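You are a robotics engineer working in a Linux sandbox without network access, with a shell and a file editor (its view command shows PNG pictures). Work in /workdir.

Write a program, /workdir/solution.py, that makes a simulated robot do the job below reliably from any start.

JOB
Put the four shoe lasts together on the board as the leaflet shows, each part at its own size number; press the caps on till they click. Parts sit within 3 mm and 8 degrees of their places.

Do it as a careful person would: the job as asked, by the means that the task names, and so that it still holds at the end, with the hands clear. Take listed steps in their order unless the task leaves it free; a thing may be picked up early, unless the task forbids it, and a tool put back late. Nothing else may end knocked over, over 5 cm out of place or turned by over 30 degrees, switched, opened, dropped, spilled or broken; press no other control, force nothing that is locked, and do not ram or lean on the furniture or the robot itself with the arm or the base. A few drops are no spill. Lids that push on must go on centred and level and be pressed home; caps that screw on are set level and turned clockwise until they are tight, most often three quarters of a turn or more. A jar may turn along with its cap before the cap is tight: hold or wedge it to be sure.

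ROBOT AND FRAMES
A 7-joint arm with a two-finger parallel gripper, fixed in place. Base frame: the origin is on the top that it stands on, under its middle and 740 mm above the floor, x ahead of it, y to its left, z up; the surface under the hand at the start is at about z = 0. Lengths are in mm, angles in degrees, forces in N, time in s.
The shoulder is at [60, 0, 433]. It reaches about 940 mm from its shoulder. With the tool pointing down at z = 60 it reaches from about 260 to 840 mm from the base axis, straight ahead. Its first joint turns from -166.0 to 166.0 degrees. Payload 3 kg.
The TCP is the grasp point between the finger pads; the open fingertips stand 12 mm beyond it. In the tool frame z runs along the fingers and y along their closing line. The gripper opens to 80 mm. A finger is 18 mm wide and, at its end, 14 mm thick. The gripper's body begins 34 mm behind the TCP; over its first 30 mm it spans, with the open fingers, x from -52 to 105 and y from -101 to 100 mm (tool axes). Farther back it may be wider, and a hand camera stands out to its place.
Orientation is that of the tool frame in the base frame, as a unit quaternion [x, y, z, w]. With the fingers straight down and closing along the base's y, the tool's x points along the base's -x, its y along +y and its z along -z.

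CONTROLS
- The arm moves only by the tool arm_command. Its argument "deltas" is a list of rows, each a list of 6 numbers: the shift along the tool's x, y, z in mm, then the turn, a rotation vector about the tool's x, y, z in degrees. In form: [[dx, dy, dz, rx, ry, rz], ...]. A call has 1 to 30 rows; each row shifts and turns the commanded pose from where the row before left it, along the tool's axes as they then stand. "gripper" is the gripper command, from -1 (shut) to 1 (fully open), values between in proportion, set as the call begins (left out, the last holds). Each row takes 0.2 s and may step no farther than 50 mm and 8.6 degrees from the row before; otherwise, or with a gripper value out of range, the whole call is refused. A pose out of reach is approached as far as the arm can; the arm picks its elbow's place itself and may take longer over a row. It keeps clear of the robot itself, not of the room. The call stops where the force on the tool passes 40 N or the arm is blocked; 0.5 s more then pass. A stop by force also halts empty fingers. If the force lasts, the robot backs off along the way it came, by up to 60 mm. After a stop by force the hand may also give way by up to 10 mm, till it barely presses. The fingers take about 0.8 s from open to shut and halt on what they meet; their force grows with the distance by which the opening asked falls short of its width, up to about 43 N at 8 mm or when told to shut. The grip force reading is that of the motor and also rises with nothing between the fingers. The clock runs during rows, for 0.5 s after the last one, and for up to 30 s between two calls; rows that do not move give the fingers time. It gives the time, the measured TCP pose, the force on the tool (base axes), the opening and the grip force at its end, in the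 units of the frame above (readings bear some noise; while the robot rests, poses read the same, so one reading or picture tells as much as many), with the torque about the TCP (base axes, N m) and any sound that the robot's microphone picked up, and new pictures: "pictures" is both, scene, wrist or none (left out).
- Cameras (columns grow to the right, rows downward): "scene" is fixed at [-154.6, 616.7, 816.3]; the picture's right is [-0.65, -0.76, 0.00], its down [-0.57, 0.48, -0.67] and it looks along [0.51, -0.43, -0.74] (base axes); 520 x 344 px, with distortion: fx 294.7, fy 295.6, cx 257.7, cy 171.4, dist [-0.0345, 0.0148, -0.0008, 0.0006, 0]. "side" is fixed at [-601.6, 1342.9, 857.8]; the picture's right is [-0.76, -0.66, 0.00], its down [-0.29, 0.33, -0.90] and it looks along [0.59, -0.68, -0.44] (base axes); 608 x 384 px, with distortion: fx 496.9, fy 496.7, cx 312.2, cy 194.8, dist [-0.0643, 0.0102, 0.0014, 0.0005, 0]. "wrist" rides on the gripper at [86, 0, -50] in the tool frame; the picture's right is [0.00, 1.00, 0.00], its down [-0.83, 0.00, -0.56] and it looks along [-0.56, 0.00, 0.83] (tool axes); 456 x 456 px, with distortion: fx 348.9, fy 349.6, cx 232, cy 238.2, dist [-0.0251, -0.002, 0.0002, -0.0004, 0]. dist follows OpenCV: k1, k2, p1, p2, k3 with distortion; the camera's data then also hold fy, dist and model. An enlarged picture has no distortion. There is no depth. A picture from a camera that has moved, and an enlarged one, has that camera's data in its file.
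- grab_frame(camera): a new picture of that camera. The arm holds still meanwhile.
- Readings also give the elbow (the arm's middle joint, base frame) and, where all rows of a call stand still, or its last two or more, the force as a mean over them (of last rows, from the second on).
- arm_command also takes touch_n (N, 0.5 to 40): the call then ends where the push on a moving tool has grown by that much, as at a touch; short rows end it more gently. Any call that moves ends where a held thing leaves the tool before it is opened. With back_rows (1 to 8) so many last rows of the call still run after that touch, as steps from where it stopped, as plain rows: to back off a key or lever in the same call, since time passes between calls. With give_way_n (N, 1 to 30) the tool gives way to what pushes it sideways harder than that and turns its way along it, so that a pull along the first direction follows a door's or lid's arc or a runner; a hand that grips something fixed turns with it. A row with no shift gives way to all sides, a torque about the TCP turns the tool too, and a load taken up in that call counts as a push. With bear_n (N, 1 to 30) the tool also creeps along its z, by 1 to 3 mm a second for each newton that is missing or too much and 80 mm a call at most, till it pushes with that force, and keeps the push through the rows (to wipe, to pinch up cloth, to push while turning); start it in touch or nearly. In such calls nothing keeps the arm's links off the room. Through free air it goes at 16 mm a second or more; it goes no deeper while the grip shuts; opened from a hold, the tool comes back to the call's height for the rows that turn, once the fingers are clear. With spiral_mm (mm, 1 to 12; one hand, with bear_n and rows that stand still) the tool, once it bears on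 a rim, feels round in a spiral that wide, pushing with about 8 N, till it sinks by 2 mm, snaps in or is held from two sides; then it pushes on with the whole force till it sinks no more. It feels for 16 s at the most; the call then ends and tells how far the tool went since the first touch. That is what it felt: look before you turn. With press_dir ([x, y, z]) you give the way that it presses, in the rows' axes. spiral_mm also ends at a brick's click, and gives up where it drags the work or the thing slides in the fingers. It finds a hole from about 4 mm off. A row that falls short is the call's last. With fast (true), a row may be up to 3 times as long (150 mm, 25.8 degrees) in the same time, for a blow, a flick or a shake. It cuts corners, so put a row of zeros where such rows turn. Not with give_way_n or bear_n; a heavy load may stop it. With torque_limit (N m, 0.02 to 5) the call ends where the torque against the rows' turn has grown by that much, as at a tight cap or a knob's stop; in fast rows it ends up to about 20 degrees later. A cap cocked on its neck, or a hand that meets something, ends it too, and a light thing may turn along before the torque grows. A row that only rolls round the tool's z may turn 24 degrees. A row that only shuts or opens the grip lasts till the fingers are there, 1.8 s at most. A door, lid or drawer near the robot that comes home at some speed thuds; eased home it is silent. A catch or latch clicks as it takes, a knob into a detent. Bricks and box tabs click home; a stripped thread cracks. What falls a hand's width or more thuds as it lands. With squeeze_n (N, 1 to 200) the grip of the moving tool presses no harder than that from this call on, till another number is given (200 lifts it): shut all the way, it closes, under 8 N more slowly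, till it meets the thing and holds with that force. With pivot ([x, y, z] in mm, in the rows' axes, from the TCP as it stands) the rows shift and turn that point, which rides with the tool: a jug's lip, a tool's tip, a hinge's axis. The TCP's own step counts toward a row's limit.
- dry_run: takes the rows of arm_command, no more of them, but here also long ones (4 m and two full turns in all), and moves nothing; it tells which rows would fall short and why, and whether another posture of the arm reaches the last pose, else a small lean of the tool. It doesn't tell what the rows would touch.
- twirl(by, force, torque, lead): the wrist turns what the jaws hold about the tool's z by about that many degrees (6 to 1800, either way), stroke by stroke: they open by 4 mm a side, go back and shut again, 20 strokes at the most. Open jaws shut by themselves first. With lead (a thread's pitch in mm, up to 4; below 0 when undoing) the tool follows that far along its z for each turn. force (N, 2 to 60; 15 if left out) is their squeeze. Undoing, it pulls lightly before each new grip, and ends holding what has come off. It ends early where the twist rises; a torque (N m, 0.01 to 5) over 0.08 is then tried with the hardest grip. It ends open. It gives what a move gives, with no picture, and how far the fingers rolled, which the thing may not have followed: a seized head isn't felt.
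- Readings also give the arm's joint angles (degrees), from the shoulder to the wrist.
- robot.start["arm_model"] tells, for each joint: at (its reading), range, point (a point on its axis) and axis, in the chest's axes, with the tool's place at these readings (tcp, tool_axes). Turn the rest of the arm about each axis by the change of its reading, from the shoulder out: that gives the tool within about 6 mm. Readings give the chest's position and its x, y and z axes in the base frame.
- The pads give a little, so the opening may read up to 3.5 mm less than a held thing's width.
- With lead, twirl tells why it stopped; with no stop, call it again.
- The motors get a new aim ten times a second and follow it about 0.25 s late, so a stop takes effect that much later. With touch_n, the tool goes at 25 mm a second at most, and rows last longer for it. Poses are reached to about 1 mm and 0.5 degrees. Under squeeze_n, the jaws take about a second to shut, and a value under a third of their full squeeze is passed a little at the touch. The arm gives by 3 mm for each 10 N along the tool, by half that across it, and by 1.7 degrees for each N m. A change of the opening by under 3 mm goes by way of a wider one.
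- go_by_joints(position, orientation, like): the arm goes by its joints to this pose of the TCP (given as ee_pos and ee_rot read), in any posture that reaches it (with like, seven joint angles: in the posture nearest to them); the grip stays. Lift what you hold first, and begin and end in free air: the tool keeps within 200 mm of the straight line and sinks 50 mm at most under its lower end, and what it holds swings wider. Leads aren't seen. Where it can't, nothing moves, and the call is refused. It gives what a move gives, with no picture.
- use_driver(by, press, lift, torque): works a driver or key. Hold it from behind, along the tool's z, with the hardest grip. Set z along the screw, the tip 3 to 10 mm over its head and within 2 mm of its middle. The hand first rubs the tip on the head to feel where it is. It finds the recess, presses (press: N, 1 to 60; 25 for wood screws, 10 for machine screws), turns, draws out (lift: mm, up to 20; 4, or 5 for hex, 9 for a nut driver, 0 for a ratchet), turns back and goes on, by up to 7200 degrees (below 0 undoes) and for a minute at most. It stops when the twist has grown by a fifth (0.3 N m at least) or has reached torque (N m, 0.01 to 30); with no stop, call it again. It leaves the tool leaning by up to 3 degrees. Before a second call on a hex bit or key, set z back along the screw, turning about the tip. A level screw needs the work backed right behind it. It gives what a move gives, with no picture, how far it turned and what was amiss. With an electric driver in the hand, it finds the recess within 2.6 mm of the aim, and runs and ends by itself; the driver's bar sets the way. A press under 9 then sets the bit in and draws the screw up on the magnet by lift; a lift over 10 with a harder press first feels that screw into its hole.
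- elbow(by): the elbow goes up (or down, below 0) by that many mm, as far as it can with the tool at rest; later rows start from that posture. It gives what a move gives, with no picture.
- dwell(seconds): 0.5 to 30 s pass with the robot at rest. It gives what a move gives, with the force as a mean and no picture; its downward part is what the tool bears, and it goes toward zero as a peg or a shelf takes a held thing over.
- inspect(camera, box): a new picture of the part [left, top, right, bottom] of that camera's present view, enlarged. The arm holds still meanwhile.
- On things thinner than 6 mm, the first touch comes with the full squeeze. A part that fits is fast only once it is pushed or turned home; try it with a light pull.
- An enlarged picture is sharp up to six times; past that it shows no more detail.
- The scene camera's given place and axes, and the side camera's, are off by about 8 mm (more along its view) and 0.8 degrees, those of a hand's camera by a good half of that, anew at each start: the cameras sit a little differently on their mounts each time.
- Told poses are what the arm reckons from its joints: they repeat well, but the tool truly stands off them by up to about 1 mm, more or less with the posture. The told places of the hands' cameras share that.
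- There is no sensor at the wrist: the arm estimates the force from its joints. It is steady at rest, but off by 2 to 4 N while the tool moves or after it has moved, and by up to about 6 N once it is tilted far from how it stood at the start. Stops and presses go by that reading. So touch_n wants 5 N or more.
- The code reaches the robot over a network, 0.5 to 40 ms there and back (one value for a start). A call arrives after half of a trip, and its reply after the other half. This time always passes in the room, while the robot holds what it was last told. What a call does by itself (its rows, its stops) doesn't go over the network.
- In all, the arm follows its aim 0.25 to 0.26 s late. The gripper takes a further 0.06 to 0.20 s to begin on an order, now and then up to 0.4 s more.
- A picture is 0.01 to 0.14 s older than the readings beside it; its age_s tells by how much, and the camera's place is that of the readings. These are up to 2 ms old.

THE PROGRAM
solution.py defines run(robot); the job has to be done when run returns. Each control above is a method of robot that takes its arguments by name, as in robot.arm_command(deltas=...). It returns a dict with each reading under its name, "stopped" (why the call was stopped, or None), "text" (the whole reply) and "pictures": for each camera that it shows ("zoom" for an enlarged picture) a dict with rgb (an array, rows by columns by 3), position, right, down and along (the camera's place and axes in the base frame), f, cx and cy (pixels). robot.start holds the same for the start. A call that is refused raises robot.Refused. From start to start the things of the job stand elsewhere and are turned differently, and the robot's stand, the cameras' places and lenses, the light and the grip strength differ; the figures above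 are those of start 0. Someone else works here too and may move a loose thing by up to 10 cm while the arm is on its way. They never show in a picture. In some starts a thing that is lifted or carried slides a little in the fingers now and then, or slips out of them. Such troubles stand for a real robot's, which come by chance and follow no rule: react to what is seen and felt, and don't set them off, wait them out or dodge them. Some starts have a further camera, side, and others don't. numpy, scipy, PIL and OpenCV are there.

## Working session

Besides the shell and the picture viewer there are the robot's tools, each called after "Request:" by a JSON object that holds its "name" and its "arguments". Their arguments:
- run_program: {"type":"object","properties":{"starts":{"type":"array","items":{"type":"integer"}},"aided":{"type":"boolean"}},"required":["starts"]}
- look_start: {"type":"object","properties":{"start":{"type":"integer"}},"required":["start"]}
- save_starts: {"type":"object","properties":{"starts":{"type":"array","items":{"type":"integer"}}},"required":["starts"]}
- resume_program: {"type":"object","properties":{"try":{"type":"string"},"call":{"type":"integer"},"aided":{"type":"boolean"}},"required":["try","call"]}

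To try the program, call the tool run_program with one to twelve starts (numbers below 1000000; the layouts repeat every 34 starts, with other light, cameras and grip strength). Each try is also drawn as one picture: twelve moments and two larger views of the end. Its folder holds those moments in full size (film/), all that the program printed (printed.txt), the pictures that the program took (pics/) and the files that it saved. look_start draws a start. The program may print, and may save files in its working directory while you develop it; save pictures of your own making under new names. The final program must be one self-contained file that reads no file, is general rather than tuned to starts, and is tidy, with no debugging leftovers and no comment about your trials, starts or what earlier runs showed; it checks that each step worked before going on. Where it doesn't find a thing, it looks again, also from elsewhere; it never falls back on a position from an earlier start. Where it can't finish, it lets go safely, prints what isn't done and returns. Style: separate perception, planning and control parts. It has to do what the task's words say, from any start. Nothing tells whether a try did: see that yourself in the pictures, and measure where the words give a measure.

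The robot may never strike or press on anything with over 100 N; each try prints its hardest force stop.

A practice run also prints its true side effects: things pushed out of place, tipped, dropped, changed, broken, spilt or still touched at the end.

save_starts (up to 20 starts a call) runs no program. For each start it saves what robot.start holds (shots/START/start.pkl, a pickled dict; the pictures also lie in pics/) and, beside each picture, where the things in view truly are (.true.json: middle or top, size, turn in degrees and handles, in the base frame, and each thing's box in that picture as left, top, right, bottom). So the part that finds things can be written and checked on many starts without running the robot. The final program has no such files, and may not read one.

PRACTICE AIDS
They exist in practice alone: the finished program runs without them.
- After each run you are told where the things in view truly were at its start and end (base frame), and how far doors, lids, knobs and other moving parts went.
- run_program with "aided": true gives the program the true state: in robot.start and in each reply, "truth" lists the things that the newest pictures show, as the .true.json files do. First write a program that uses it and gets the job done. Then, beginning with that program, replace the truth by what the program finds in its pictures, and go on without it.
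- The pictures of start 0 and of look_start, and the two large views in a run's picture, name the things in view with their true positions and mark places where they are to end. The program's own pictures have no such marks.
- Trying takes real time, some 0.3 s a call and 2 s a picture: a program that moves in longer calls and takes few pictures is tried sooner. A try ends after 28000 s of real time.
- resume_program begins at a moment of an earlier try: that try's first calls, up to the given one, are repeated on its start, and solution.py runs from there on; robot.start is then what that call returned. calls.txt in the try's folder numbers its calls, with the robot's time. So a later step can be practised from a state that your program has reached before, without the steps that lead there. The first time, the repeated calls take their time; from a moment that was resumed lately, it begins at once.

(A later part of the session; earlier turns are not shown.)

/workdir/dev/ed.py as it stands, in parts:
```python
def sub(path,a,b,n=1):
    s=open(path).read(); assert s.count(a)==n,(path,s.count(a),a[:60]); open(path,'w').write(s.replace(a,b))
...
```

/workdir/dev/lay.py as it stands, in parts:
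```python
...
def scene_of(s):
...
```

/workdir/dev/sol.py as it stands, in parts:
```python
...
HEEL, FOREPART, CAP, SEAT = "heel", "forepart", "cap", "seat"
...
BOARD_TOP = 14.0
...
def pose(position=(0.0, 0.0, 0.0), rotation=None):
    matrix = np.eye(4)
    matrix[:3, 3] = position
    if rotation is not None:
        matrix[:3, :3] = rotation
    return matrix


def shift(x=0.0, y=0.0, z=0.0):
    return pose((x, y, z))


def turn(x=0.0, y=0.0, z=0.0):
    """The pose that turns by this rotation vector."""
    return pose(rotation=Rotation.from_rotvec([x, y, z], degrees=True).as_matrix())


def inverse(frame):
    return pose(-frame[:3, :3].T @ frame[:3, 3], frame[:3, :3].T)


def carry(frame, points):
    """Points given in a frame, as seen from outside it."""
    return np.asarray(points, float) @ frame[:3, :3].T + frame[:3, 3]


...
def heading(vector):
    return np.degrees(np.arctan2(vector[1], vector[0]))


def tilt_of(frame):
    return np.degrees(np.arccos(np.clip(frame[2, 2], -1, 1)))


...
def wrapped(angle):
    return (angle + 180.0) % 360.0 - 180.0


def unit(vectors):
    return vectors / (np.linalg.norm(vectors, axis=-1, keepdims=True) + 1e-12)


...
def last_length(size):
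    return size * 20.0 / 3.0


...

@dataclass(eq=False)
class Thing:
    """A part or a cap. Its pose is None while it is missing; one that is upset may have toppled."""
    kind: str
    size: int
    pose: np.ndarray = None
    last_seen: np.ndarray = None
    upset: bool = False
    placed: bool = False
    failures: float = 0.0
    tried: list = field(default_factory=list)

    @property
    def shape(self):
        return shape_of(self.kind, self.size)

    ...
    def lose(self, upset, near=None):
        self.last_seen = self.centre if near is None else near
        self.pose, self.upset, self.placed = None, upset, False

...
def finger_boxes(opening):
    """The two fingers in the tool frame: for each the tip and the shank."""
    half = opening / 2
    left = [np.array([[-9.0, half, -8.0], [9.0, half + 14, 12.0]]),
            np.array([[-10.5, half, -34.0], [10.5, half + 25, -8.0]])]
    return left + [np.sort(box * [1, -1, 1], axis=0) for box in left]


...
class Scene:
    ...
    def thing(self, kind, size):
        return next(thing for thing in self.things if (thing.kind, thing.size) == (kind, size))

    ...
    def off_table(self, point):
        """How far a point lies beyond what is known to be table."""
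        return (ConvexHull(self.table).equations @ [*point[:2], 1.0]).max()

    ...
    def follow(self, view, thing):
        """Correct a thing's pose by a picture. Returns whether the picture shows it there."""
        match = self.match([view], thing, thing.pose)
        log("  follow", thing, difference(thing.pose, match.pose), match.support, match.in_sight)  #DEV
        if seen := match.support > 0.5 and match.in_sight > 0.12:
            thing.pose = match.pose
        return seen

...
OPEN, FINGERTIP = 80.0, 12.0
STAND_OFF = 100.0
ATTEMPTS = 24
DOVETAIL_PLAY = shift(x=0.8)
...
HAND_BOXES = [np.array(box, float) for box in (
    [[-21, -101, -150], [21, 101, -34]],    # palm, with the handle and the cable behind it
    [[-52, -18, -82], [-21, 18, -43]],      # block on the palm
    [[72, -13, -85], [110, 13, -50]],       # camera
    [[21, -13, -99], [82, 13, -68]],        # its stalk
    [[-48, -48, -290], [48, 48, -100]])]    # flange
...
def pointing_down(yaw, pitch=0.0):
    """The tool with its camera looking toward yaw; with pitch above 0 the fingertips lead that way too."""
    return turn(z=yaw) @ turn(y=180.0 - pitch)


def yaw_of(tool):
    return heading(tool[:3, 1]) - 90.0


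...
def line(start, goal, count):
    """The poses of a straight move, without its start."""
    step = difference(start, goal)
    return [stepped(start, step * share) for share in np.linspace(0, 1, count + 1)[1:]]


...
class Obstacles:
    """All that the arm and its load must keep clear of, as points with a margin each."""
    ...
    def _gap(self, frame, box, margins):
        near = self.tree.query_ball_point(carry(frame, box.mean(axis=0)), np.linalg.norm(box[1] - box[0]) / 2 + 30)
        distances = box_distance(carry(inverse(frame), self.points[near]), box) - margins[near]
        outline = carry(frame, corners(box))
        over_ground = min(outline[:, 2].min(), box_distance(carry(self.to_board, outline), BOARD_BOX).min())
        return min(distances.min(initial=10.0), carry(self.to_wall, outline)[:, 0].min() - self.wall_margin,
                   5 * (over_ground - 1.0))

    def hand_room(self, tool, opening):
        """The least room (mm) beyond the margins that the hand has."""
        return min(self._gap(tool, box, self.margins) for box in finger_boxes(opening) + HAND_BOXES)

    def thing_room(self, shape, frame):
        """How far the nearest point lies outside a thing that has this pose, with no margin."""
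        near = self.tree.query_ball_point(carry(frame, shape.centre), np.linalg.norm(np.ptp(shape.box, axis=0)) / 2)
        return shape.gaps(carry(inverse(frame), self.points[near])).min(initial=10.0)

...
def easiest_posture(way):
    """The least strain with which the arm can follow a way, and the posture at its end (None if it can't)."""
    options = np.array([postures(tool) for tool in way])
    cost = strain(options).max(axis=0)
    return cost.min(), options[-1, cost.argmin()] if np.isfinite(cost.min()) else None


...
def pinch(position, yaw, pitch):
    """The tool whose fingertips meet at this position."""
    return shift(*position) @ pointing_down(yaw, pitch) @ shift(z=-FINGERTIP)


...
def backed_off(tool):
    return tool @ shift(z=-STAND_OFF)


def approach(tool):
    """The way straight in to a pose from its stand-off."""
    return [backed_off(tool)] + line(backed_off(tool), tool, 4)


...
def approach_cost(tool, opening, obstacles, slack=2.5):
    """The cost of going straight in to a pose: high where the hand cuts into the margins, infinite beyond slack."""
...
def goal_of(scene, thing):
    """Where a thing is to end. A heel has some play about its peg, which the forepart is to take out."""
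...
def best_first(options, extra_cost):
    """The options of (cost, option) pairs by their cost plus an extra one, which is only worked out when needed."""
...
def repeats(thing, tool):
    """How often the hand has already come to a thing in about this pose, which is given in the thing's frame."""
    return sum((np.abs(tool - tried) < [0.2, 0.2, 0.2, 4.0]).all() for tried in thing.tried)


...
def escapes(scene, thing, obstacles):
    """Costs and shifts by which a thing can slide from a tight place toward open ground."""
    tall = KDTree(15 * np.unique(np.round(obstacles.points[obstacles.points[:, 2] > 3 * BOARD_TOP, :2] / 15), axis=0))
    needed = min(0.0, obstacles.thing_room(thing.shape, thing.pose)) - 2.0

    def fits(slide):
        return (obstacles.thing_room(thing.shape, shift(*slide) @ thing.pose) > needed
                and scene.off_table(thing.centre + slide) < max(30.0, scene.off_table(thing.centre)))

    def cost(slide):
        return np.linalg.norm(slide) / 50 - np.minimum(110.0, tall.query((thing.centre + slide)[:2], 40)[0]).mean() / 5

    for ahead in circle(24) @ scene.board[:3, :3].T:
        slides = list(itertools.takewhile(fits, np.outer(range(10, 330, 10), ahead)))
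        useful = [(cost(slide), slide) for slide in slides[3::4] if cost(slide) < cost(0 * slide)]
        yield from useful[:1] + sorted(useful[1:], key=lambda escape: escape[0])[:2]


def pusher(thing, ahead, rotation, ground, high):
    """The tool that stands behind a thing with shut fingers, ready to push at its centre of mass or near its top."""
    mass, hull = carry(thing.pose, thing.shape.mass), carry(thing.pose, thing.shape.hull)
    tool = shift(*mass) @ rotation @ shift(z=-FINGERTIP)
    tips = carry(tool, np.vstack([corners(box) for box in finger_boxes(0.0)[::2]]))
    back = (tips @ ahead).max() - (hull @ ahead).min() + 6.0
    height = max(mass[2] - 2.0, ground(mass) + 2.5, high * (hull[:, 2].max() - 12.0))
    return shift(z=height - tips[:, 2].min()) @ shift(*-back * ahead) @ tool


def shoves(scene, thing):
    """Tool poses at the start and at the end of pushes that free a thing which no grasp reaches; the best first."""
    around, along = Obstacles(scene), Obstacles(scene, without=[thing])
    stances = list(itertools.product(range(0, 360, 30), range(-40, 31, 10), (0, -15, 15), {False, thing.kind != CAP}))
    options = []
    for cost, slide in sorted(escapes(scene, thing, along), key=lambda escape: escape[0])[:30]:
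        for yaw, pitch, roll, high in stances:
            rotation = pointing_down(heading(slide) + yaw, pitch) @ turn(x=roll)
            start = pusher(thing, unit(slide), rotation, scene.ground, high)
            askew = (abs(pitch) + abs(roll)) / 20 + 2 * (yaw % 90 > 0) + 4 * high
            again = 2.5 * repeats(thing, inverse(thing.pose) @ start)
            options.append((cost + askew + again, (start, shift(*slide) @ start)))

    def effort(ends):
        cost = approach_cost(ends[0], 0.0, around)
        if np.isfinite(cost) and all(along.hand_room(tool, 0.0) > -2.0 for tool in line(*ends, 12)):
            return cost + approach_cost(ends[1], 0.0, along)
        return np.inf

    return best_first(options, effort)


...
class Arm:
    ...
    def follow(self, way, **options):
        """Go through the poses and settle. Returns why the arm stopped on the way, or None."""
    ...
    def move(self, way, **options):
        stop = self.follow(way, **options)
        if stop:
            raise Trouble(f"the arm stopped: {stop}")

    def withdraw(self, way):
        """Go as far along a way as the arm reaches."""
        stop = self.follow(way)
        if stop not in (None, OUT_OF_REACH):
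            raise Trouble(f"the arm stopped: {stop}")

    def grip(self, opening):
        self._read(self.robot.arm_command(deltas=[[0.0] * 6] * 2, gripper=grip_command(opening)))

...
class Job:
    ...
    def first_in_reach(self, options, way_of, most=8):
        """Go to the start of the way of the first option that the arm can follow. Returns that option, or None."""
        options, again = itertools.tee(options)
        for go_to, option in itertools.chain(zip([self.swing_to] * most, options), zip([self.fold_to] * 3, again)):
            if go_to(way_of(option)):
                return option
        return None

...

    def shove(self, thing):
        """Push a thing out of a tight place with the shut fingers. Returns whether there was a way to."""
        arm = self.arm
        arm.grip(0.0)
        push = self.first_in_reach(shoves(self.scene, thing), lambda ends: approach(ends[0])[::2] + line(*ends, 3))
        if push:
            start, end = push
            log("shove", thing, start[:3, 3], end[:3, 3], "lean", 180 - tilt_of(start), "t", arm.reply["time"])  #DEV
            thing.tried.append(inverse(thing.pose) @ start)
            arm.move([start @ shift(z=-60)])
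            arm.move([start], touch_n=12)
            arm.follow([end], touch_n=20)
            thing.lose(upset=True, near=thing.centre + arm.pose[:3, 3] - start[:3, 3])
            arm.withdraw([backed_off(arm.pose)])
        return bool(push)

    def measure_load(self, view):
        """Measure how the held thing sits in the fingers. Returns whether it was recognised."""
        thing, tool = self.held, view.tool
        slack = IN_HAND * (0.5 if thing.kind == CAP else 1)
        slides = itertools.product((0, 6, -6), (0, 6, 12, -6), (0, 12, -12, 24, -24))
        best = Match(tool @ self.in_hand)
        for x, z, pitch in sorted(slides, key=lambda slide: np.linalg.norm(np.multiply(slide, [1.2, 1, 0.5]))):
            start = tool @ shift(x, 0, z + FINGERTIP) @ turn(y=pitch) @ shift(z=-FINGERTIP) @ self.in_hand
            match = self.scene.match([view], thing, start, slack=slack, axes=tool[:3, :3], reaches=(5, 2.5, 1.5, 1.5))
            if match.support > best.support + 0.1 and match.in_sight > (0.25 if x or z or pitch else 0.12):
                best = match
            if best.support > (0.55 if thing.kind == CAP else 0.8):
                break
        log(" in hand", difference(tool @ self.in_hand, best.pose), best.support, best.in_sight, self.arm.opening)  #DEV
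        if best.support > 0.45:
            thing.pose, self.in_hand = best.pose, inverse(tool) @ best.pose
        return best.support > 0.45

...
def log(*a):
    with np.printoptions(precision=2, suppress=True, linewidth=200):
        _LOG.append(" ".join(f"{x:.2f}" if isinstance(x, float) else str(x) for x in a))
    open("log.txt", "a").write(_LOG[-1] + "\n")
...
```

```bash
cd /workdir && cat dev/p16.py; echo ------; cat dev/p14.py | head -60; echo -----; cat dev/m4_dev.py; echo ----; cat dev/x2.py; echo ---; cat dev/build.sh; cat dev/ed.py
```

```text
import sys; sys.path.insert(0,'dev')
from lay import *
# the best fitting grasp by the goal alone, for every layout
for s in range(34):
    try: sc=scene_of(s)
    except KeyError: continue
    for th in sc.things: th.pose=None
    out=[]
    for th in sc.things:
        ob=Obstacles(sc,without=[th]); R=[]
        gs=sorted(fitting_grasps(th.kind,th.size),key=lambda g:g.cost)
        if th.kind==CAP: gs=[g for g in gs if abs(wrapped(yaw_of(g.tool)))<1]
        for g in gs:
            if R and g.cost>min(R)[0]: break
            c=min(approach_cost(goal@g.tool,g.width+10,ob,slack=1.5) for goal in goals_for(sc,th,g.tool))
            R.append((c+g.cost,g.cost,tuple(g.tool[:3,3].round().tolist()),round(180-tilt_of(g.tool))))
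        if min(R)[0]>0.9: out.append(f"{th} {min(R)[0]:.1f} {min(R)[1:]}")
        th.pose=goal_of(sc,th); th.placed=True
    print(s,sc.board[:2,3].round(),round(heading(sc.board[:,0])),out,flush=True)
------
"""Monte Carlo: caps between the lasts."""
import sys; sys.path.insert(0,'dev')
from lay import *
import sol
sol.log=lambda *a:None
def drop(seed):
    rng=np.random.default_rng(seed); s=int(rng.integers(34)); sc=scene_of(s)
    size=int(rng.choice(SIZES)); th=sc.thing(CAP,size)
    for t in sc.things:
        if t is not th and (t.kind!=CAP or rng.random()<.5): t.pose=goal_of(sc,t); t.placed=True
    while True:
        p=[rng.uniform(-78,50),rng.choice([-92,0,92])+rng.uniform(-30,30),0]
        F=sc.board@shift(*p)@turn(z=rng.uniform(0,360))
        a=rng.random()
        if a<.35: F=F@shift(z=CAP_HEIGHT)@turn(y=180)
        elif a<.6: F=F@shift(z=CAP_RADIUS)@turn(y=90)@shift(z=-5.5)
        P=carry(F,th.shape.points)
        if min(o.shape.gaps(carry(inverse(o.pose),P)).min() for o in sc.known(but=th))>0:
            th.pose=F; return s,sc,th
if __name__=='__main__':
    bad=[]; n=[0,0,0]; N=range(int(sys.argv[1]),int(sys.argv[2])) if len(sys.argv)==3 else list(map(int,sys.argv[1].split(',')))
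    for seed in N:
        s,sc,th=drop(seed)
        if next(pick_plans(sc,th,True),None): n[0]+=1
        elif next(pick_plans(sc,th,False),None): n[1]+=1
        elif next(shoves(sc,th),None): n[2]+=1
        else: bad.append(seed); print(seed,'lay',s,th,'board',carry(inverse(sc.board),th.centre).round(),'leaf',carry(inverse(sc.leaflet),sc.board[:3,3])[0].round(),'up',(inverse(sc.board)@th.pose)[:3,2].round(1),[t.size for t in sc.things if t.kind==CAP and t.placed],flush=True)
    print(n,len(bad),'of',len(N),','.join(map(str,bad)))
-----


import pickle, time
_LOG = []; _VIEWS = []
def log(*a):
    with np.printoptions(precision=2, suppress=True, linewidth=200):
        _LOG.append(" ".join(f"{x:.2f}" if isinstance(x, float) else str(x) for x in a))
    open("log.txt", "a").write(_LOG[-1] + "\n")
_JOB = []
def keep(arm, view):
    if arm.reply['time'] > 3600: raise RuntimeError('practice time cap')
    import copy
    job = _JOB[0] if _JOB else None
    st = None
    if job and job.scene:
        st = dict(things=[(t.kind, t.size, t.pose, t.placed) for t in job.scene.things], board=job.scene.board, leaflet=job.scene.leaflet, wall=job.scene.wall, table=job.scene.table,
                  held=job.held and (job.held.kind, job.held.size), in_hand=job.in_hand)
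    pic = dict(rgb=view.raw.astype(np.uint8), f=view.focal[0], fy=view.focal[1], cx=view.middle[0] + .5, cy=view.middle[1] + .5, dist=view.distortion,
               position=view.told[:3, 3], right=view.told[:3, 0], down=view.told[:3, 1], along=view.told[:3, 2])
    _VIEWS.append(dict(pic=pic, opening=arm.opening, mount=arm.mount_error, gains=arm.gains, state=st, t=arm.reply["time"]))
    log(f"  [view {len(_VIEWS) - 1} t={arm.reply['time']}]")
def dump(job):
    import resource; log("PEAK MB", resource.getrusage(resource.RUSAGE_SELF).ru_maxrss // 1024, "cpu", time.process_time())
    pickle.dump(_VIEWS, open("views.pkl", "wb"))
_init = Job.__init__
def _new(self, robot):
    _init(self, robot); _JOB.append(self)
Job.__init__ = _new
def dev_swing(arm, q0, t0, goal):
    dq = arm.joints - q0
    pts = np.array([tool_of(q0 + dq * s)[:3, 3] for s in np.linspace(0, 1, 12)])
    want = 0.8 + max(np.linalg.norm(np.diff(pts, axis=0), axis=1).sum() / 260, np.abs(dq).max() / 43)
    took = arm.reply["time"] - t0
    if arm.reply["stopped"] or np.abs(arm.joints - goal).max() > 8:
        log(" SWING", q0, goal, arm.joints, arm.reply["stopped"], arm.opening)
    log(f"  [swing {took:.1f} {want:.1f}]")
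----


# practice only: lets held things fall during a carry
_rng = None; _drops = []
_bring = Job.bring_over
def _bring_drop(self, goals, opening, via=()):
    global _rng
    arm = self.arm
    if _rng is None: _rng = np.random.default_rng(int(abs(arm.robot.start["ee_pos"][1] * 1000 + arm.robot.start["pictures"]["wrist"]["rgb"].sum())) + SALT)
    name = str(self.held)
    if isinstance(goals, list) and name not in _drops and _rng.random() < CHANCE[self.held.kind]:
        _drops.append(name)
        self.relax()
        high = self.holding(shift(z=max(45.0, CARRY_HEIGHT - goals[0][2, 3])) @ goals[0])
        swing = next(free_swings(arm.joints, high, *self.surroundings()), None)
        if swing and len(swing) > 4:
            k = int(_rng.integers(2, len(swing) - 1))
            arm.withdraw(swing[:k])
            lean = _rng.uniform(-1, 1, 2) * 22
            arm.withdraw([shift(z=25) @ arm.pose @ turn(*lean)])
            arm.follow([shift(*(swing[k + 1][:3, 3] - swing[k - 1][:3, 3])) @ arm.pose], gripper=1.0)
            arm.grip(0.0)
            log("DROPPED", name, arm.pose[:3, 3])
            raise Trouble("practice drop")
    return _bring(self, goals, opening, via)
Job.bring_over = _bring_drop
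CHANCE = {HEEL: 0.5, FOREPART: 0.5, CAP: 0.6}; SALT = 0
---
cd /workdir; cat dev/m0_head.py dev/m1_perc.py dev/m2_plan.py dev/m3_ctrl.py dev/m4_dev.py > dev/sol.py
if [ "$1" = final ]; then cat dev/m0_head.py dev/m1_perc.py dev/m2_plan.py dev/m3_ctrl.py | grep -v '#DEV$' > solution.py; else cp dev/sol.py solution.py; fi
python -c "import sys; sys.path.insert(0,'dev'); import sol"
def sub(path,a,b,n=1):
    s=open(path).read(); assert s.count(a)==n,(path,s.count(a),a[:60]); open(path,'w').write(s.replace(a,b))
H,P,L,C='dev/m0_head.py','dev/m1_perc.py','dev/m2_plan.py','dev/m3_ctrl.py'
```

```bash
cd /workdir && cat dev/lay.py; echo -----; cat dev/p10.py; echo -----; cat dev/p7.py | head -50; echo ----; grep -n "^class \|^def \|    def " dev/m1_perc.py
```

```text
import sys; sys.path.insert(0,'dev')
from q1 import *
import os
def build():
    out={}
    for s in range(34):
        st=pickle.load(open(f'shots/{s}/start.pkl','rb')); V=[]
        for c in ('scene','wrist'):
            v=View(st['pictures'][c],80.)
            if c=='scene': v.fingers=[(shift(z=5000),finger_boxes(80)[0])]
            V.append(v)
        g=grey_gains(V)
        for v in V: v.balance(g)
        T=truth(s); lf=[t for t in T if t['name']=='leaflet']; b=rough_board(V)
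        F=shift(*lf[0]['centre'][:2])@turn(z=lf[0]['yaw']-90)@shift(x=LEAFLET_DEPTH/2) if lf else None
        if b is None and F is None: print(s,'nothing'); continue
        if b is None: b=F@shift(133,0,14); print(s,'no board')
        if F is None: F=find_leaflet(V,b)
        out[s]=(b,F,T)
    pickle.dump(out,open('dev/lay.pkl','wb'))
def scene_of(s):
    b,F,T=pickle.load(open('dev/lay.pkl','rb'))[s]; sc=Scene(b,F,F@shift(x={13:-235}.get(s,-200))); caps=list(SIZES)
    for t in T:
        if t['name']=='size cap': sc.thing(CAP,caps.pop()).pose=shift(*t['centre'][:2])
        elif t['name']!='leaflet':
            k=HEEL if 'heel' in t['name'] else FOREPART
            z=min(SIZES,key=lambda z:abs(np.ptp(shape_of(k,z).box[:,0])-t['size'][1])); th=sc.thing(k,z)
            th.pose=shift(*t['centre'][:2])@turn(z=t['yaw']-90)@shift(x=-th.shape.box[:,0].mean())
    sc.note_table(sc.known()); return sc
if __name__=='__main__':
    build()
    sc=scene_of(20); print([(str(t),t.pose[:2,3].round(),round(heading(t.pose[:,0]))) for t in sc.known()][4:8])
    v,sc,_=load('016_start20',11); print([(str(t),t.pose[:2,3].round(),round(heading(t.pose[:,0]))) for t in sc.known()][4:8])
-----
"""Monte Carlo: dropped things at rest; how many have a plan."""
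import sys; sys.path.insert(0,'dev')
from lay import *
import sol
sol.log=lambda *a:None
def rest_down(shape,rng):
    H=shape.hull-shape.mass; d=unit(rng.normal(size=3)); h=(H@d).max()
    for st in (0.15,0.06,0.02,0.005):
        for _ in range(60):
            c=unit(d+st*rng.normal(size=(12,3))); hh=(H@c.T).max(axis=0)
            if hh.min()<h: d,h=c[hh.argmin()],hh.min()
    return d
def drop(seed,kind):
    rng=np.random.default_rng(seed); s=int(rng.integers(34)); sc=scene_of(s)
    order=[HEEL,FOREPART,CAP]; size=int(rng.choice(SIZES)); th=sc.thing(kind,size)
    for t in sc.things:
        if t is not th and (order.index(t.kind)<order.index(kind) or (t.kind==kind and rng.random()<.5)):
            t.pose=goal_of(sc,t); t.placed=True
    if th.pose is None: th.pose=shift(300,300)
    a,b=th.centre,goal_of(sc,th)[:3,3]; ob=Obstacles(sc,without=[th],margin=0.)
    for _ in range(500):
        u=rng.random(); ba,bb=heading(a-SHOULDER),heading(b-SHOULDER); ra,rb=(np.linalg.norm((p-SHOULDER)[:2]) for p in (a,b))
        p=around_shoulder(ba+(bb-ba)*u,max(330,ra+(rb-ra)*u))[:3,3]+np.r_[rng.normal(size=2)*rng.choice([30,60,110]),0]
        d=rest_down(th.shape,rng) if rng.random()<.7 else np.array([0,0,-1.])
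        if d[2]<-.99: d=np.array([0,0,-1.])
        F=turn(z=rng.uniform(0,360))@levelling(d); F=shift(*(p-carry(F,th.shape.mass))[:2],-carry(F,th.shape.hull)[:,2].min())@F
        g=sc.ground(carry(F,th.shape.hull))
        if g.min()!=g.max(): continue
        F=shift(z=g.max())@F
        if ob.tree.query(carry(F,th.shape.skin[::3]))[0].min()<4.5 or (box_distance(carry(inverse(F),ob.points),th.shape.box)<-4).any(): continue
        L=carry(inverse(sc.leaflet),p)
        if L[0]<0 and abs(L[1])<215 or carry(ob.to_wall,p)[0]<30 or np.linalg.norm(p[:2]-SHOULDER[:2])<130 or p[0]<0: continue
        if any(box_distance(carry(inverse(o.pose),p+[0,0,20]),o.shape.box)<0 for o in sc.known(but=th)): continue
        th.pose=F; return s,sc,th
if __name__=='__main__':
    kind=sys.argv[1]; bad=[]; N=range(int(sys.argv[2]),int(sys.argv[3])) if len(sys.argv)==4 else list(map(int,sys.argv[2].split(',')))
    for seed in N:
        s,sc,th=drop(seed,kind)
        if not (next(pick_plans(sc,th,True),None) or next(pick_plans(sc,th,False),None) or next(blockers(sc,th),None) or next(shoves(sc,th),None)):
            bad.append(seed); print(seed,'lay',s,th,th.centre.round(),'board',carry(inverse(sc.board),th.centre).round(),'leaf',carry(inverse(sc.leaflet),th.centre)[0].round(),'up',th.pose[2,:3].round(1),flush=True)
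    print(kind,len(bad),'of',len(N),','.join(map(str,bad)))
-----
import sys; sys.path.insert(0,'dev')
from lay import *
for s in map(int,sys.argv[1:]):
    sc=scene_of(s); out=[]; t=time.time()
    for kind in (HEEL,FOREPART,CAP):
        due=[th for th in sc.things if th.kind==kind and th.pose is not None]
        while due:
            th,g=next(((th,g) for th in due if (g:=next(pick_plans(sc,th,True),None))),(due[0],None))
            if g is None:
                g=next(pick_plans(sc,th,False),None); out.append(f"{th} {th.centre[:2].round()} "+(f'MOVE {g.cost:.1f}' if g else 'NONE '+str([str(b) for b in blockers(sc,th)])))
            due.remove(th); th.pose=goal_of(sc,th); th.placed=True
    if out: print(s,out,round(time.time()-t,1))
----
12:class View:
15:    def __init__(self, picture, opening):
27:    def calibrate(self, mount_error):
31:    def balance(self, gains):
35:    def _distort(self, flat):
43:    def project(self, points):
48:    def rays(self, pixels):
54:    def on_level(self, pixels, height):
58:    def inside(self, pixels, border=3):
61:    def sample(self, pixels, image=None):
67:    def shows(self, points, blinds=()):
76:    def cover(self, point_sets, grow=0):
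83:    def silhouette(self, shape, frame, grow=0):
87:    def clutter(self, things):
96:    def marked(self, pixels, mask):
99:    def box_mask(self, boxes, grow=0):
108:def greenness(rgb):
113:def woodness(rgb):
118:def redness(rgb):
123:def yellowness(rgb):
129:def blueness(rgb):
137:def grey_gains(views):
148:def board_outlines():
161:def board_pose(x, y, yaw):
165:def rough_board(views):
188:def trace_outlines(view, board, reach, hidden=None):
214:def outline_errors(view, board, trace):
219:def fit_board_and_mount(views, board, mount_error):
223:    def errors(trial, traces, scale):
236:def board_in_view(view, board, hidden=None):
250:def leaflet_points(across, up):
255:def best_edge(views, frames, inner, outer, contrast, hidden=None):
269:def frames_near(frame, *ranges):
273:def find_leaflet(views, board):
286:def leaflet_mask(view, leaflet):
293:def find_wall(views, leaflet):
305:class Match:
312:def scan_edges(view, pixels, normals, reach, colour):
333:def measure_outline(view, thing, frame, reach, hidden, blinds):
358:def colour_of(thing):
364:def fit_pose(views, thing, frame, hidden, blinds, slack, axes=None, reaches=(6, 3, 1.5, 1.5)):
390:def blobs(mask, least):
395:def blob_centre(blob):
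400:def tangent_planes(view, blob, unsure):
410:def attitudes(upright):
419:def guess_poses(planes, shape, ground, upright):
436:def shows_number(view, end):
444:def lacks_seat(view, seat, hidden):
452:def cap_mask(view, size):
462:def slack_at_rest(thing, frame):
468:class Scene:
471:    def __init__(self, board, leaflet, wall):
476:    def thing(self, kind, size):
479:    def known(self, but=None):
482:    def missing(self):
485:    def lane(self, size):
488:    def note_table(self, things):
492:    def ground(self, points):
496:    def strays(self):
502:    def off_table(self, point):
506:    def within_reach(self, point):
511:    def board_fittings(self):
516:    def fixtures(self, view):
522:    def hidden(self, view, thing, frame):
532:    def match(self, views, thing, frame, **options):
544:    def best_match(self, views, thing, frames, **options):
548:    def follow(self, view, thing):
556:    def update(self, view):
569:    def part_leads(self, view):
578:    def find_parts(self, views, least):
605:    def cap_leads(self, view, size):
623:    def find_caps(self, views):
634:    def leads(self, view, thing):
640:    def identify(self, views, point):
657:    def part_between(self, views, part, planes, ground):
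661:    def settled(self, views, part, frame):
666:    def cap_near(self, views, cap, point):
676:    def right_way_round(self, views, cap, frame):
```

```bash
cd /workdir && sed -n '/^class Scene/,$p' dev/m1_perc.py
```

```text
class Scene:
    """What is known of the table: the board, the leaflet, the wall and the twelve things."""

    def __init__(self, board, leaflet, wall):
        self.board, self.leaflet, self.wall = board, leaflet, wall
        self.things = [Thing(kind, size) for kind in (HEEL, FOREPART, CAP) for size in SIZES]
        self.table = carry(board, corners(BOARD_BOX))[:, :2]

    def thing(self, kind, size):
        return next(thing for thing in self.things if (thing.kind, thing.size) == (kind, size))

    def known(self, but=None):
        return [thing for thing in self.things if thing.pose is not None and thing is not but]

    def missing(self):
        return [thing for thing in self.things if thing.pose is None]

    def lane(self, size):
        return self.board @ shift(y=LANE_Y[size])

    def note_table(self, things):
        """Wherever a thing lies, there is table."""
        self.table = np.vstack([self.table] + [thing.centre[:2] for thing in things])

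    def ground(self, points):
        """Height of the surface under one or more points."""
        return BOARD_TOP * (box_distance(carry(inverse(self.board), points)[..., :2], BOARD_BOX[:, :2]) < 0)

    def strays(self):
        """The loose things that have toppled, or lie on the board or between it and the leaflet."""
        zone = BOARD_BOX[:, :2] - [[100, 0], [0, 0]]
        return [thing for thing in self.known() if not thing.placed and (not thing.upright or box_distance(
            carry(inverse(self.board) @ thing.pose, thing.shape.hull)[:, :2], zone).min() < -8)]

    def off_table(self, point):
        """How far a point lies beyond what is known to be table."""
        return (ConvexHull(self.table).equations @ [*point[:2], 1.0]).max()

    def within_reach(self, point):
        """Whether a point is on or near the table and in front of the arm."""
        offset = (point - SHOULDER)[:2]
        return self.off_table(point) < 400 and np.linalg.norm(offset) < 830 and abs(heading(offset)) < 145

    def board_fittings(self):
        """The pegs and the heads of the bolts, as (pose, box) pairs."""
        pegs = [(self.lane(size) @ shift(x=peg_x(size)), PEG_BOX) for size in SIZES]
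        return pegs + [(self.board @ shift(*bolt), BOLT_BOX) for bolt in BOLTS]

    def fixtures(self, view):
        """Mask of what might pass for a cap: labels, pegs, bolts, and the robot's stand and fingers."""
        boxes = [(self.lane(size), LABEL_BOX) for size in SIZES] + self.board_fittings()
        boxes += [(np.eye(4), STAND_BOX), (np.eye(4), TRUNK_BOX)]
        return view.box_mask(boxes, 2) | view.box_mask(view.fingers, 6)

    def hidden(self, view, thing, frame):
        """Mask of the pixels that tell nothing of the outline of a thing that has this pose."""
        others = self.known(but=thing)
        if thing.kind in (HEEL, FOREPART):
            return view.clutter(others) | leaflet_mask(view, self.leaflet)
        centre = carry(frame, thing.shape.centre)
        sight = np.linspace(centre + 12 * unit(view.eye - centre), view.eye, 60)
        return view.clutter(other for other in others if thing.kind == CAP
                            and other.shape.gaps(carry(inverse(other.pose), sight)).min() < CAP_RADIUS - 2)

    def match(self, views, thing, frame, **options):
        views = [view for view in views if view.inside(view.project(carry(frame, thing.shape.points))).any()]
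        if not views:
            return Match(frame)
        options.setdefault("slack", slack_at_rest(thing, frame))
        hidden = [self.hidden(view, thing, frame) for view in views]
        match = fit_pose(views, thing, frame, hidden, [(self.board @ shift(z=-2.5), BOARD_BOX)], **options)
        if thing.kind == HEEL and any(lacks_seat(view, match.pose @ seat_on_heel(thing.size), mask)
                                      for view, mask in zip(views, hidden)):
            match.support /= 3
        return match

    def best_match(self, views, thing, frames, **options):
        matches = (self.match(views, thing, frame, **options) for frame in frames)
        return max(matches, key=lambda match: match.support, default=Match(None))

    def follow(self, view, thing):
        """Correct a thing's pose by a picture. Returns whether the picture shows it there."""
        match = self.match([view], thing, thing.pose)
        log("  follow", thing, difference(thing.pose, match.pose), match.support, match.in_sight)  #DEV
        if seen := match.support > 0.5 and match.in_sight > 0.12:
            thing.pose = match.pose
        return seen

    def update(self, view):
        """Follow the loose things in a new picture, drop those that are gone, and look for the missing ones."""
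        for thing in self.known():
            if thing.placed or view.shows(carry(thing.pose, thing.shape.points)).mean() < 0.6:
                continue
            match = self.match([view], thing, thing.pose)
            if match.in_sight > 0.45 and match.support > 0.5:
                thing.pose = match.pose
            elif match.in_sight > 0.45 and match.support < 0.35:
                thing.lose(upset=not thing.upright)
        self.find_parts([view], 0.78)
        self.find_caps([view])

    def part_leads(self, view):
        """The green blobs of a part's size that no known thing accounts for: mask, place and tangent planes."""
        taken = leaflet_mask(view, self.leaflet) | view.clutter(self.known())
        unsure = taken | view.box_mask(view.fingers, 3)
        for blob in blobs(ndimage.binary_opening(view.green & ~taken, iterations=2), 120):
            point = view.on_level(blob_centre(blob), 25.0)
            if 400 < blob.sum() * (np.linalg.norm(point - view.eye) / view.focal[0]) ** 2 < 14000:
                yield blob, point, tangent_planes(view, blob, unsure)

    def find_parts(self, views, least):
        """Give poses to the missing heels and foreparts that stand upright in these views with this much support."""
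        wanted = [thing for thing in self.missing() if thing.kind != CAP and not thing.upset]
        leads = [(view, *lead) for view in views for lead in self.part_leads(view)] if wanted else []
        leads.sort(key=lambda lead: np.linalg.norm(blob_centre(lead[1]) - lead[0].middle))
        finds = []
        for view, blob, point, planes in leads:
            if len(planes) < 18 or any(
                    (view.silhouette(thing.shape, match.pose) & blob).sum() > 0.5 * blob.sum()
                    for thing, match in (max(find.items(), key=lambda item: item[1].support) for find in finds)):
                continue
            guesses = [(misfit, thing, frame) for thing in wanted for misfit, frame in
                       itertools.islice(guess_poses(planes, thing.shape, self.ground(point), upright=True), 3)]
            tried = [(self.match([view], thing, frame), thing)
                     for _, thing, frame in sorted(guesses, key=lambda guess: guess[0])[:9]]
            best, alike = max(tried, key=lambda one: one[0].support)
            if best.support < 0.5 or best.in_sight < 0.5:
                continue
            find = {thing: self.match(views, thing, best.pose @ shift(*(alike.shape.centre - thing.shape.centre)[:2]))
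                    for thing in wanted if thing.kind == alike.kind}
            if max(match.support for match in find.values()) > least:
                finds.append(find)
        support = np.array([[find[thing].support if thing in find else 0 for thing in wanted] for find in finds])
        for row, column in zip(*linear_sum_assignment(-support.reshape(len(finds), len(wanted)))):
            if support[row, column] > least:
                wanted[column].pose = finds[row][wanted[column]].pose

    def cap_leads(self, view, size):
        """Poses of the blobs that have a cap's colour and size and lie on bare table or board."""
        taken = leaflet_mask(view, self.leaflet) | self.fixtures(view) | view.clutter(self.known())
        around = 2 * CAP_RADIUS * circle(24)
        for blob in blobs(ndimage.binary_fill_holes(ndimage.binary_closing(cap_mask(view, size) & ~taken)), 25):
            pixel = blob_centre(blob)
            height = self.ground(view.on_level(pixel, BOARD_TOP))
            point = view.on_level(pixel, height + 0.7 * CAP_HEIGHT)
            square_mm = (np.linalg.norm(point - view.eye) / view.focal[0]) ** 2
            disc = np.pi * cv2.minEnclosingCircle(cv2.findNonZero(blob.astype(np.uint8)))[1] ** 2
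            ring = view.sample(view.project(point + around)[None])[0]
            bare = (np.ptp(ring, axis=1) < 0.18 * ring.max(axis=1) + 2) | (woodness(ring) > 0)
            bare &= np.abs(np.log((ring[:, 1] + 8) / (np.median(ring[:, 1]) + 8))) < 0.3
            bare &= np.abs(np.log((ring + 8) / (np.median(view.rgb[blob], axis=0) + 8))).max(axis=1) > 0.3
            cap_sized = 110 < blob.sum() * square_mm < 750 and blob.sum() > 0.5 * disc
            if cap_sized and bare.mean() > 0.5 and self.within_reach(point):
                yield shift(*point[:2], height)

    def find_caps(self, views):
        """Give poses to the missing caps that these views show, each to the lead that most views agree on."""
        for cap in (thing for thing in self.missing() if thing.kind == CAP and not thing.upset):
            leads = [(view, frame) for view in views for frame in self.cap_leads(view, cap.size)]
            best = 0.0
            for _, frame in leads:
                witnesses = [view for view, other in leads if np.linalg.norm(other[:3, 3] - frame[:3, 3]) < CAP_RADIUS]
                match = self.match(witnesses, cap, frame)
                if match.support > 0.4 and match.support * len(witnesses) > best:
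                    cap.pose, best = match.pose, match.support * len(witnesses)

    def leads(self, view, thing):
        """Places in a view at which a missing thing may lie."""
        if thing.kind == CAP:
            return [carry(frame, thing.shape.centre) for frame in self.cap_leads(view, thing.size)]
        return [point for _, point, _ in self.part_leads(view) if self.within_reach(point)]

    def identify(self, views, point):
        """Give its pose to the loose thing that several views show near a point, in whatever attitude it lies."""
        parts = [thing for thing in self.things if thing.kind != CAP and not thing.placed]
        planes = [planes for view in views for _, place, planes in self.part_leads(view)
                  if np.linalg.norm(place - point) < 45]
        if parts and len(planes) > 1:
            matches = {part: self.part_between(views, part, np.vstack(planes), self.ground(point)) for part in parts}
            part = max(parts, key=lambda one: matches[one].support)
            log(" identify", part, np.array([m.support for m in matches.values()]), tilt_of(matches[part].pose), matches[part].pose[:3, 3])  #DEV
            if matches[part].support > 0.7:
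                part.pose, part.upset = self.settled(views, part, matches[part].pose), False
        for cap in (thing for thing in self.missing() if thing.kind == CAP):
            match = self.cap_near(views, cap, point)
            if match.support > 0.5:
                cap.pose, cap.upset = self.right_way_round(views, cap, match.pose), False
            log(" identify", cap, match.support, cap.pose is not None and (tilt_of(cap.pose), cap.pose[:3, 3]))  #DEV

    def part_between(self, views, part, planes, ground):
        guesses = itertools.islice(guess_poses(planes, part.shape, ground, upright=False), 14)
        return self.best_match(views, part, [frame for _, frame in guesses], slack=FREE, reaches=(6, 4, 2, 1.5, 1.5))

    def settled(self, views, part, frame):
        """The pose with its sole flat on the ground if this one is close to that."""
        level = shift(*frame[:2, 3], self.ground(frame[:3, 3])) @ turn(z=heading(frame[:, 0]))
        return self.match(views, part, level).pose if np.abs(difference(level, frame)).max() < 3.5 else frame

    def cap_near(self, views, cap, point):
        """The best match of a cap that lies near a point, on either end or on its rim."""
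        places = [place for view in views for place in self.leads(view, cap) if np.linalg.norm(place - point) < 25]
        if len(places) < 2:
            return Match(None)
        flat = shift(*np.median(places, axis=0)[:2], self.ground(point))
        on_rim = [flat @ shift(z=CAP_RADIUS) @ turn(z=yaw) @ turn(y=90) @ shift(z=-CAP_HEIGHT / 2)
                  for yaw in range(0, 180, 20)]
        return self.best_match(views, cap, [flat] + on_rim, reaches=(4, 2, 1.5, 1.5))

    def right_way_round(self, views, cap, frame):
        """This pose of a cap or the one with its ends swapped, whichever has the number on the side where it is."""
        swap = shift(z=CAP_HEIGHT) @ turn(y=180)
        facing, view, seen = max(((unit(view.eye - one[:3, 3]) @ one[:3, 2], view, one)
                                  for view in views for one in (frame, frame @ swap)), key=lambda option: option[0])
        if facing < 0.35:
            return frame
        return seen if shows_number(view, self.match([view], cap, seen).pose @ shift(z=CAP_HEIGHT)) else seen @ swap
```

```bash
cd /workdir && mkdir -p dev/old6 && cp dev/m[0-4]_*.py solution.py dev/old6/ && python - <<'EOF'
import sys; sys.path.insert(0,'dev')
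from ed import *
sub(L,'''    tall = KDTree(15 * np.unique(np.round(obstacles.points[obstacles.points[:, 2] > 3 * BOARD_TOP, :2] / 15), axis=0))
    needed = min(0.0, obstacles.thing_room(thing.shape, thing.pose)) - 2.0

    def fits(slide):
        return (obstacles.thing_room(thing.shape, shift(*slide) @ thing.pose) > needed
                and scene.off_table(thing.centre + slide) < max(30.0, scene.off_table(thing.centre)))

    def cost(slide):
        return np.linalg.norm(slide) / 50 - np.minimum(110.0, tall.query((thing.centre + slide)[:2], 40)[0]).mean() / 5
''','''    tall = KDTree(15 * np.unique(np.round(obstacles.points[obstacles.points[:, 2] > 3 * BOARD_TOP, :2] / 15), axis=0))

    def room(frame):
        from_wall = carry(obstacles.to_wall @ frame, thing.shape.hull)[:, 0].min()
        return min(0.0, obstacles.thing_room(thing.shape, frame), from_wall)

    def fits(slide):
        return (room(shift(*slide) @ thing.pose) > room(thing.pose) - 2.0
                and scene.off_table(thing.centre + slide) < max(30.0, scene.off_table(thing.centre)))

    def cost(slide):
        bound = min(110.0, carry(obstacles.to_wall, thing.centre + slide)[0])
        return np.linalg.norm(slide) / 50 - np.minimum(bound, tall.query((thing.centre + slide)[:2], 40)[0]).mean() / 5
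''')
sub(L,'''def shoves(scene, thing):
    """Tool poses at the start and at the end of pushes that free a thing which no grasp reaches; the best first."""
    around, along = Obstacles(scene), Obstacles(scene, without=[thing])
    stances = list(itertools.product(range(0, 360, 30), range(-40, 31, 10), (0, -15, 15), {False, thing.kind != CAP}))
    options = []
    for cost, slide in sorted(escapes(scene, thing, along), key=lambda escape: escape[0])[:30]:
        for yaw, pitch, roll, high in stances:
            rotation = pointing_down(heading(slide) + yaw, pitch) @ turn(x=roll)
            start = pusher(thing, unit(slide), rotation, scene.ground, high)
            askew = (abs(pitch) + abs(roll)) / 20 + 2 * (yaw % 90 > 0) + 4 * high
            again = 2.5 * repeats(thing, inverse(thing.pose) @ start)
            options.append((cost + askew + again, (start, shift(*slide) @ start)))

    def effort(ends):
        cost = approach_cost(ends[0], 0.0, around)
        if np.isfinite(cost) and all(along.hand_room(tool, 0.0) > -2.0 for tool in line(*ends, 12)):
            return cost + approach_cost(ends[1], 0.0, along)
        return np.inf

    return best_first(options, effort)
''','''def pushes(thing, slide, ground):
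    """Ways to push a thing along, with a cost each."""
    highs = {False, thing.kind != CAP}
    for yaw, pitch, roll, high in itertools.product(range(0, 360, 30), range(-40, 31, 10), (0, -15, 15), highs):
        start = pusher(thing, unit(slide), pointing_down(heading(slide) + yaw, pitch) @ turn(x=roll), ground, high)
        yield (abs(pitch) + abs(roll)) / 20 + 2 * (yaw % 90 > 0) + 4 * high, Shove(start, slide, dragging=False)


def drags(thing, slide):
    """Ways to draw a thing along with the lowest edge of the fingertips on a flat spot of its top, with a cost each."""
    skin = carry(thing.pose, thing.shape.skin)
    spot = carry(thing.pose, thing.shape.mass + [0.18 * last_length(thing.size) * (thing.kind == FOREPART), 0, 0])
    top = skin[(skin[:, 2] - np.linalg.norm((skin - spot)[:, :2], axis=1)).argmax()] + [0, 0, SHOVE_GAP]
    for yaw, pitch, ahead in itertools.product(range(0, 360, 30), range(-45, 41, 5), (0.0, 4.0)):
        start = pinch(top + ahead * unit(slide), heading(slide) + yaw, pitch) @ shift(x=-9.0 * np.sign(pitch))
        yield 7 + abs(pitch) / 20 + ahead / 2, Shove(start, slide, dragging=True)


def shoves(scene, thing):
    """Ways to free a thing that no grasp reaches; the best one first."""
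    around, along = Obstacles(scene), Obstacles(scene, without=[thing])
    options = [(cost + extra + 2.5 * repeats(thing, inverse(thing.pose) @ shove.start), shove)
               for cost, slide in sorted(escapes(scene, thing, along), key=lambda escape: escape[0])[:30]
               for extra, shove in itertools.chain(pushes(thing, slide, scene.ground), drags(thing, slide))]

    def effort(shove):
        cost = approach_cost(shove.start, 0.0, around)
        if np.isfinite(cost) and all(along.hand_room(tool, 0.0) > -2.0 for tool in shove.way(12)):
            return cost + approach_cost(shove.way(1)[-1], 0.0, along)
        return np.inf

    return best_first(options, effort)
''')
sub(L,'''def pusher(thing, ahead, rotation, ground, high):''','''@dataclass
class Shove:
    """The shut fingers start behind a thing and push it, or above it and drag it by bearing on its top."""
    start: np.ndarray
    slide: np.ndarray
    dragging: bool

    def way(self, count):
        first = shift(z=-SHOVE_GAP * self.dragging) @ self.start
        return line(first, shift(*self.slide) @ first, count)


def pusher(thing, ahead, rotation, ground, high):''')
sub(L,"(hull @ ahead).min() + 6.0","(hull @ ahead).min() + SHOVE_GAP")
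sub(L,"STAND_OFF = 100.0\n","STAND_OFF, SHOVE_GAP = 100.0, 6.0\n")
s=open(C).read(); i=s.index('    def shove(self, thing):'); j=s.index('    def measure_load')
s=s[:i]+'''    def shove(self, thing):
        """Slide a thing out of a tight place with the shut fingers. Returns whether there was a way to."""
        arm = self.arm
        arm.grip(0.0)
        shove = self.first_in_reach(shoves(self.scene, thing), lambda one: approach(one.start)[::2] + one.way(3))
        if shove:
            log("shove", thing, shove.start[:3, 3], shove.slide, shove.dragging, "lean", 180 - tilt_of(shove.start), "t", arm.reply["time"])  #DEV
            thing.tried.append(inverse(thing.pose) @ shove.start)
            arm.move([shove.start @ shift(z=-60)])
            arm.move([shove.start], touch_n=12)
            if shove.dragging:
                arm.follow([shift(z=-SHOVE_GAP - 4) @ shove.start], touch_n=8)
                log(" bears", arm.pose[:3, 3], arm.reply["contact_force"])  #DEV
            arm.follow([shift(*shove.slide) @ arm.aim], touch_n=20)
            log(" slid", arm.pose[:3, 3], arm.reply["contact_force"])  #DEV
            thing.lose(upset=True, near=thing.centre + (arm.pose - shove.start)[:3, 3] * [1, 1, 0])
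            arm.withdraw([backed_off(arm.pose)])
        return bool(shove)

'''+s[j:]
open(C,'w').write(s)
EOF
sh dev/build.sh
cat > dev/p17.py <<'EOF'
import sys; sys.path.insert(0,'dev')
from lay import *
import sol
sol.log=lambda *a:None
sc=scene_of(22)
for t in sc.things:
    if t.kind!=CAP: t.pose=goal_of(sc,t); t.placed=True
th=sc.thing(FOREPART,23); th.placed=False
th.pose=shift(656,-246)@turn(z=-172-90)@shift(x=-th.shape.box[:,0].mean())
print(carry(inverse(sc.wall)@th.pose,th.shape.hull)[:,0].min(), heading(sc.wall[:,0]), heading(sc.board[:,0]))
for p in (0,20,-20): print(p, carry(pinch((0,0,0),0,p)@shift(x=-9.0*np.sign(p)),[[9,0,12],[-9,0,12]]).round(1).tolist())
t=time.time()
for s in itertools.islice(shoves(sc,th),8): print(s.start[:3,3].round(),s.slide.round(),s.dragging,round(yaw_of(s.start)),round(180-tilt_of(s.start)),round(time.time()-t,1))
EOF
export OMP_NUM_THREADS=1 OPENBLAS_NUM_THREADS=1; python dev/p17.py
```

```text
-0.5838572535307698 -178.0 180.0
0 [[-9.0, 0.0, -0.0], [9.0, 0.0, 0.0]]
20 [[0.0, 0.0, 0.0], [16.9, 0.0, 6.2]]
-20 [[-16.9, 0.0, 6.2], [0.0, 0.0, 0.0]]
```

```bash
cd /workdir && cat >> dev/p17.py <<'EOF'
along=Obstacles(sc,without=[th]); around=Obstacles(sc)
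E=sorted(escapes(sc,th,along),key=lambda e:e[0]); print([(round(c,1),round(heading(s)),round(np.linalg.norm(s))) for c,s in E])
for c,sl in E:
    if abs(wrapped(heading(sl)-180))<1:
        for cost,s in drags(th,sl):
            if abs(wrapped(yaw_of(s.start)))<1 and s.start[0,2]>0.3:
                print(round(180-tilt_of(s.start)),s.start[:3,3].round(),[round(around._gap(s.start,b,around.margins),1) for b in finger_boxes(0)+HAND_BOXES],round(along.hand_room(s.way(12)[0],0.),1),easiest_posture([s.start])[0].round(1),approach_cost(s.start,0.,around))
        break
EOF
export OMP_NUM_THREADS=1 OPENBLAS_NUM_THREADS=1; python dev/p17.py
```

```text
-0.5838572535307698 -178.0 180.0
0 [[-9.0, 0.0, -0.0], [9.0, 0.0, 0.0]]
20 [[0.0, 0.0, 0.0], [16.9, 0.0, 6.2]]
-20 [[-16.9, 0.0, 6.2], [0.0, 0.0, 0.0]]
[(np.float64(-19.6), -150, 120), (np.float64(-19.6), -135, 120), (np.float64(-19.2), 180, 80), (np.float64(-19.1), -165, 80), (np.float64(-18.8), -150, 160), (np.float64(-18.8), -135, 160), (np.float64(-18.8), -120, 160), (np.float64(-18.0), -120, 200), (np.float64(-17.4), 165, 80), (np.float64(-14.8), 150, 80), (np.float64(-12.3), 180, 40), (np.float64(-12.2), 135, 80), (np.float64(-12.1), -165, 40), (np.float64(-12.0), 165, 40), (np.float64(-11.4), -150, 40), (np.float64(-11.1), 150, 40), (np.float64(-10.2), -135, 40), (np.float64(-9.8), 135, 40), (np.float64(-9.7), -105, 120), (np.float64(-9.7), 120, 80), (np.float64(-8.6), -120, 40), (np.float64(-8.2), -105, 80), (np.float64(-8.1), 120, 40), (np.float64(-7.6), 135, 120), (np.float64(-6.7), 105, 80), (np.float64(-6.6), -105, 40), (np.float64(-6.1), 105, 40), (np.float64(-6.0), 120, 120), (np.float64(-5.9), 105, 120)]
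20 [ 658. -226.   42.] [np.float64(3.3), np.float64(9.5), np.float64(0.1), np.float64(10.0), np.float64(1.5), np.float64(-17.3), np.float64(10.0), np.float64(10.0), np.float64(4.9)] -10.6 0.0 inf
20 [ 654. -226.   42.] [np.float64(3.4), np.float64(10.0), np.float64(0.3), np.float64(10.0), np.float64(-2.0), np.float64(-13.3), np.float64(10.0), np.float64(10.0), np.float64(8.9)] -6.6 0.0 inf
25 [ 657. -226.   43.] [np.float64(3.3), np.float64(10.0), np.float64(0.1), np.float64(10.0), np.float64(-4.6), np.float64(-10.8), np.float64(10.0), np.float64(10.0), np.float64(10.0)] -6.4 0.1 inf
25 [ 653. -226.   43.] [np.float64(3.4), np.float64(10.0), np.float64(0.4), np.float64(10.0), np.float64(-6.3), np.float64(-6.8), np.float64(10.0), np.float64(10.0), np.float64(10.0)] -8.5 0.1 inf
30 [ 656. -226.   43.] [np.float64(3.3), np.float64(10.0), np.float64(0.1), np.float64(10.0), np.float64(-9.9), np.float64(-4.1), np.float64(10.0), np.float64(10.0), np.float64(10.0)] -12.1 0.1 inf
30 [ 652. -226.   43.] [np.float64(3.4), np.float64(10.0), np.float64(0.5), np.float64(10.0), np.float64(-13.4), np.float64(-0.1), np.float64(10.0), np.float64(10.0), np.float64(10.0)] -15.6 0.1 inf
35 [ 654. -226.   43.] [np.float64(3.3), np.float64(10.0), np.float64(0.1), np.float64(10.0), np.float64(-15.3), np.float64(2.8), np.float64(7.0), np.float64(10.0), np.float64(10.0)] -17.5 0.1 inf
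35 [ 650. -226.   43.] [np.float64(3.4), np.float64(10.0), np.float64(0.6), np.float64(10.0), np.float64(-17.6), np.float64(6.8), np.float64(7.0), np.float64(10.0), np.float64(10.0)] -19.8 0.1 inf
40 [ 653. -226.   43.] [np.float64(3.3), np.float64(10.0), np.float64(0.1), np.float64(10.0), np.float64(-18.4), np.float64(9.8), np.float64(-3.0), np.float64(10.0), np.float64(10.0)] -20.8 0.6 inf
40 [ 649. -226.   43.] [np.float64(3.4), np.float64(10.0), np.float64(0.6), np.float64(10.0), np.float64(-21.0), np.float64(10.0), np.float64(-2.3), np.float64(10.0), np.float64(10.0)] -23.4 0.6 inf
```

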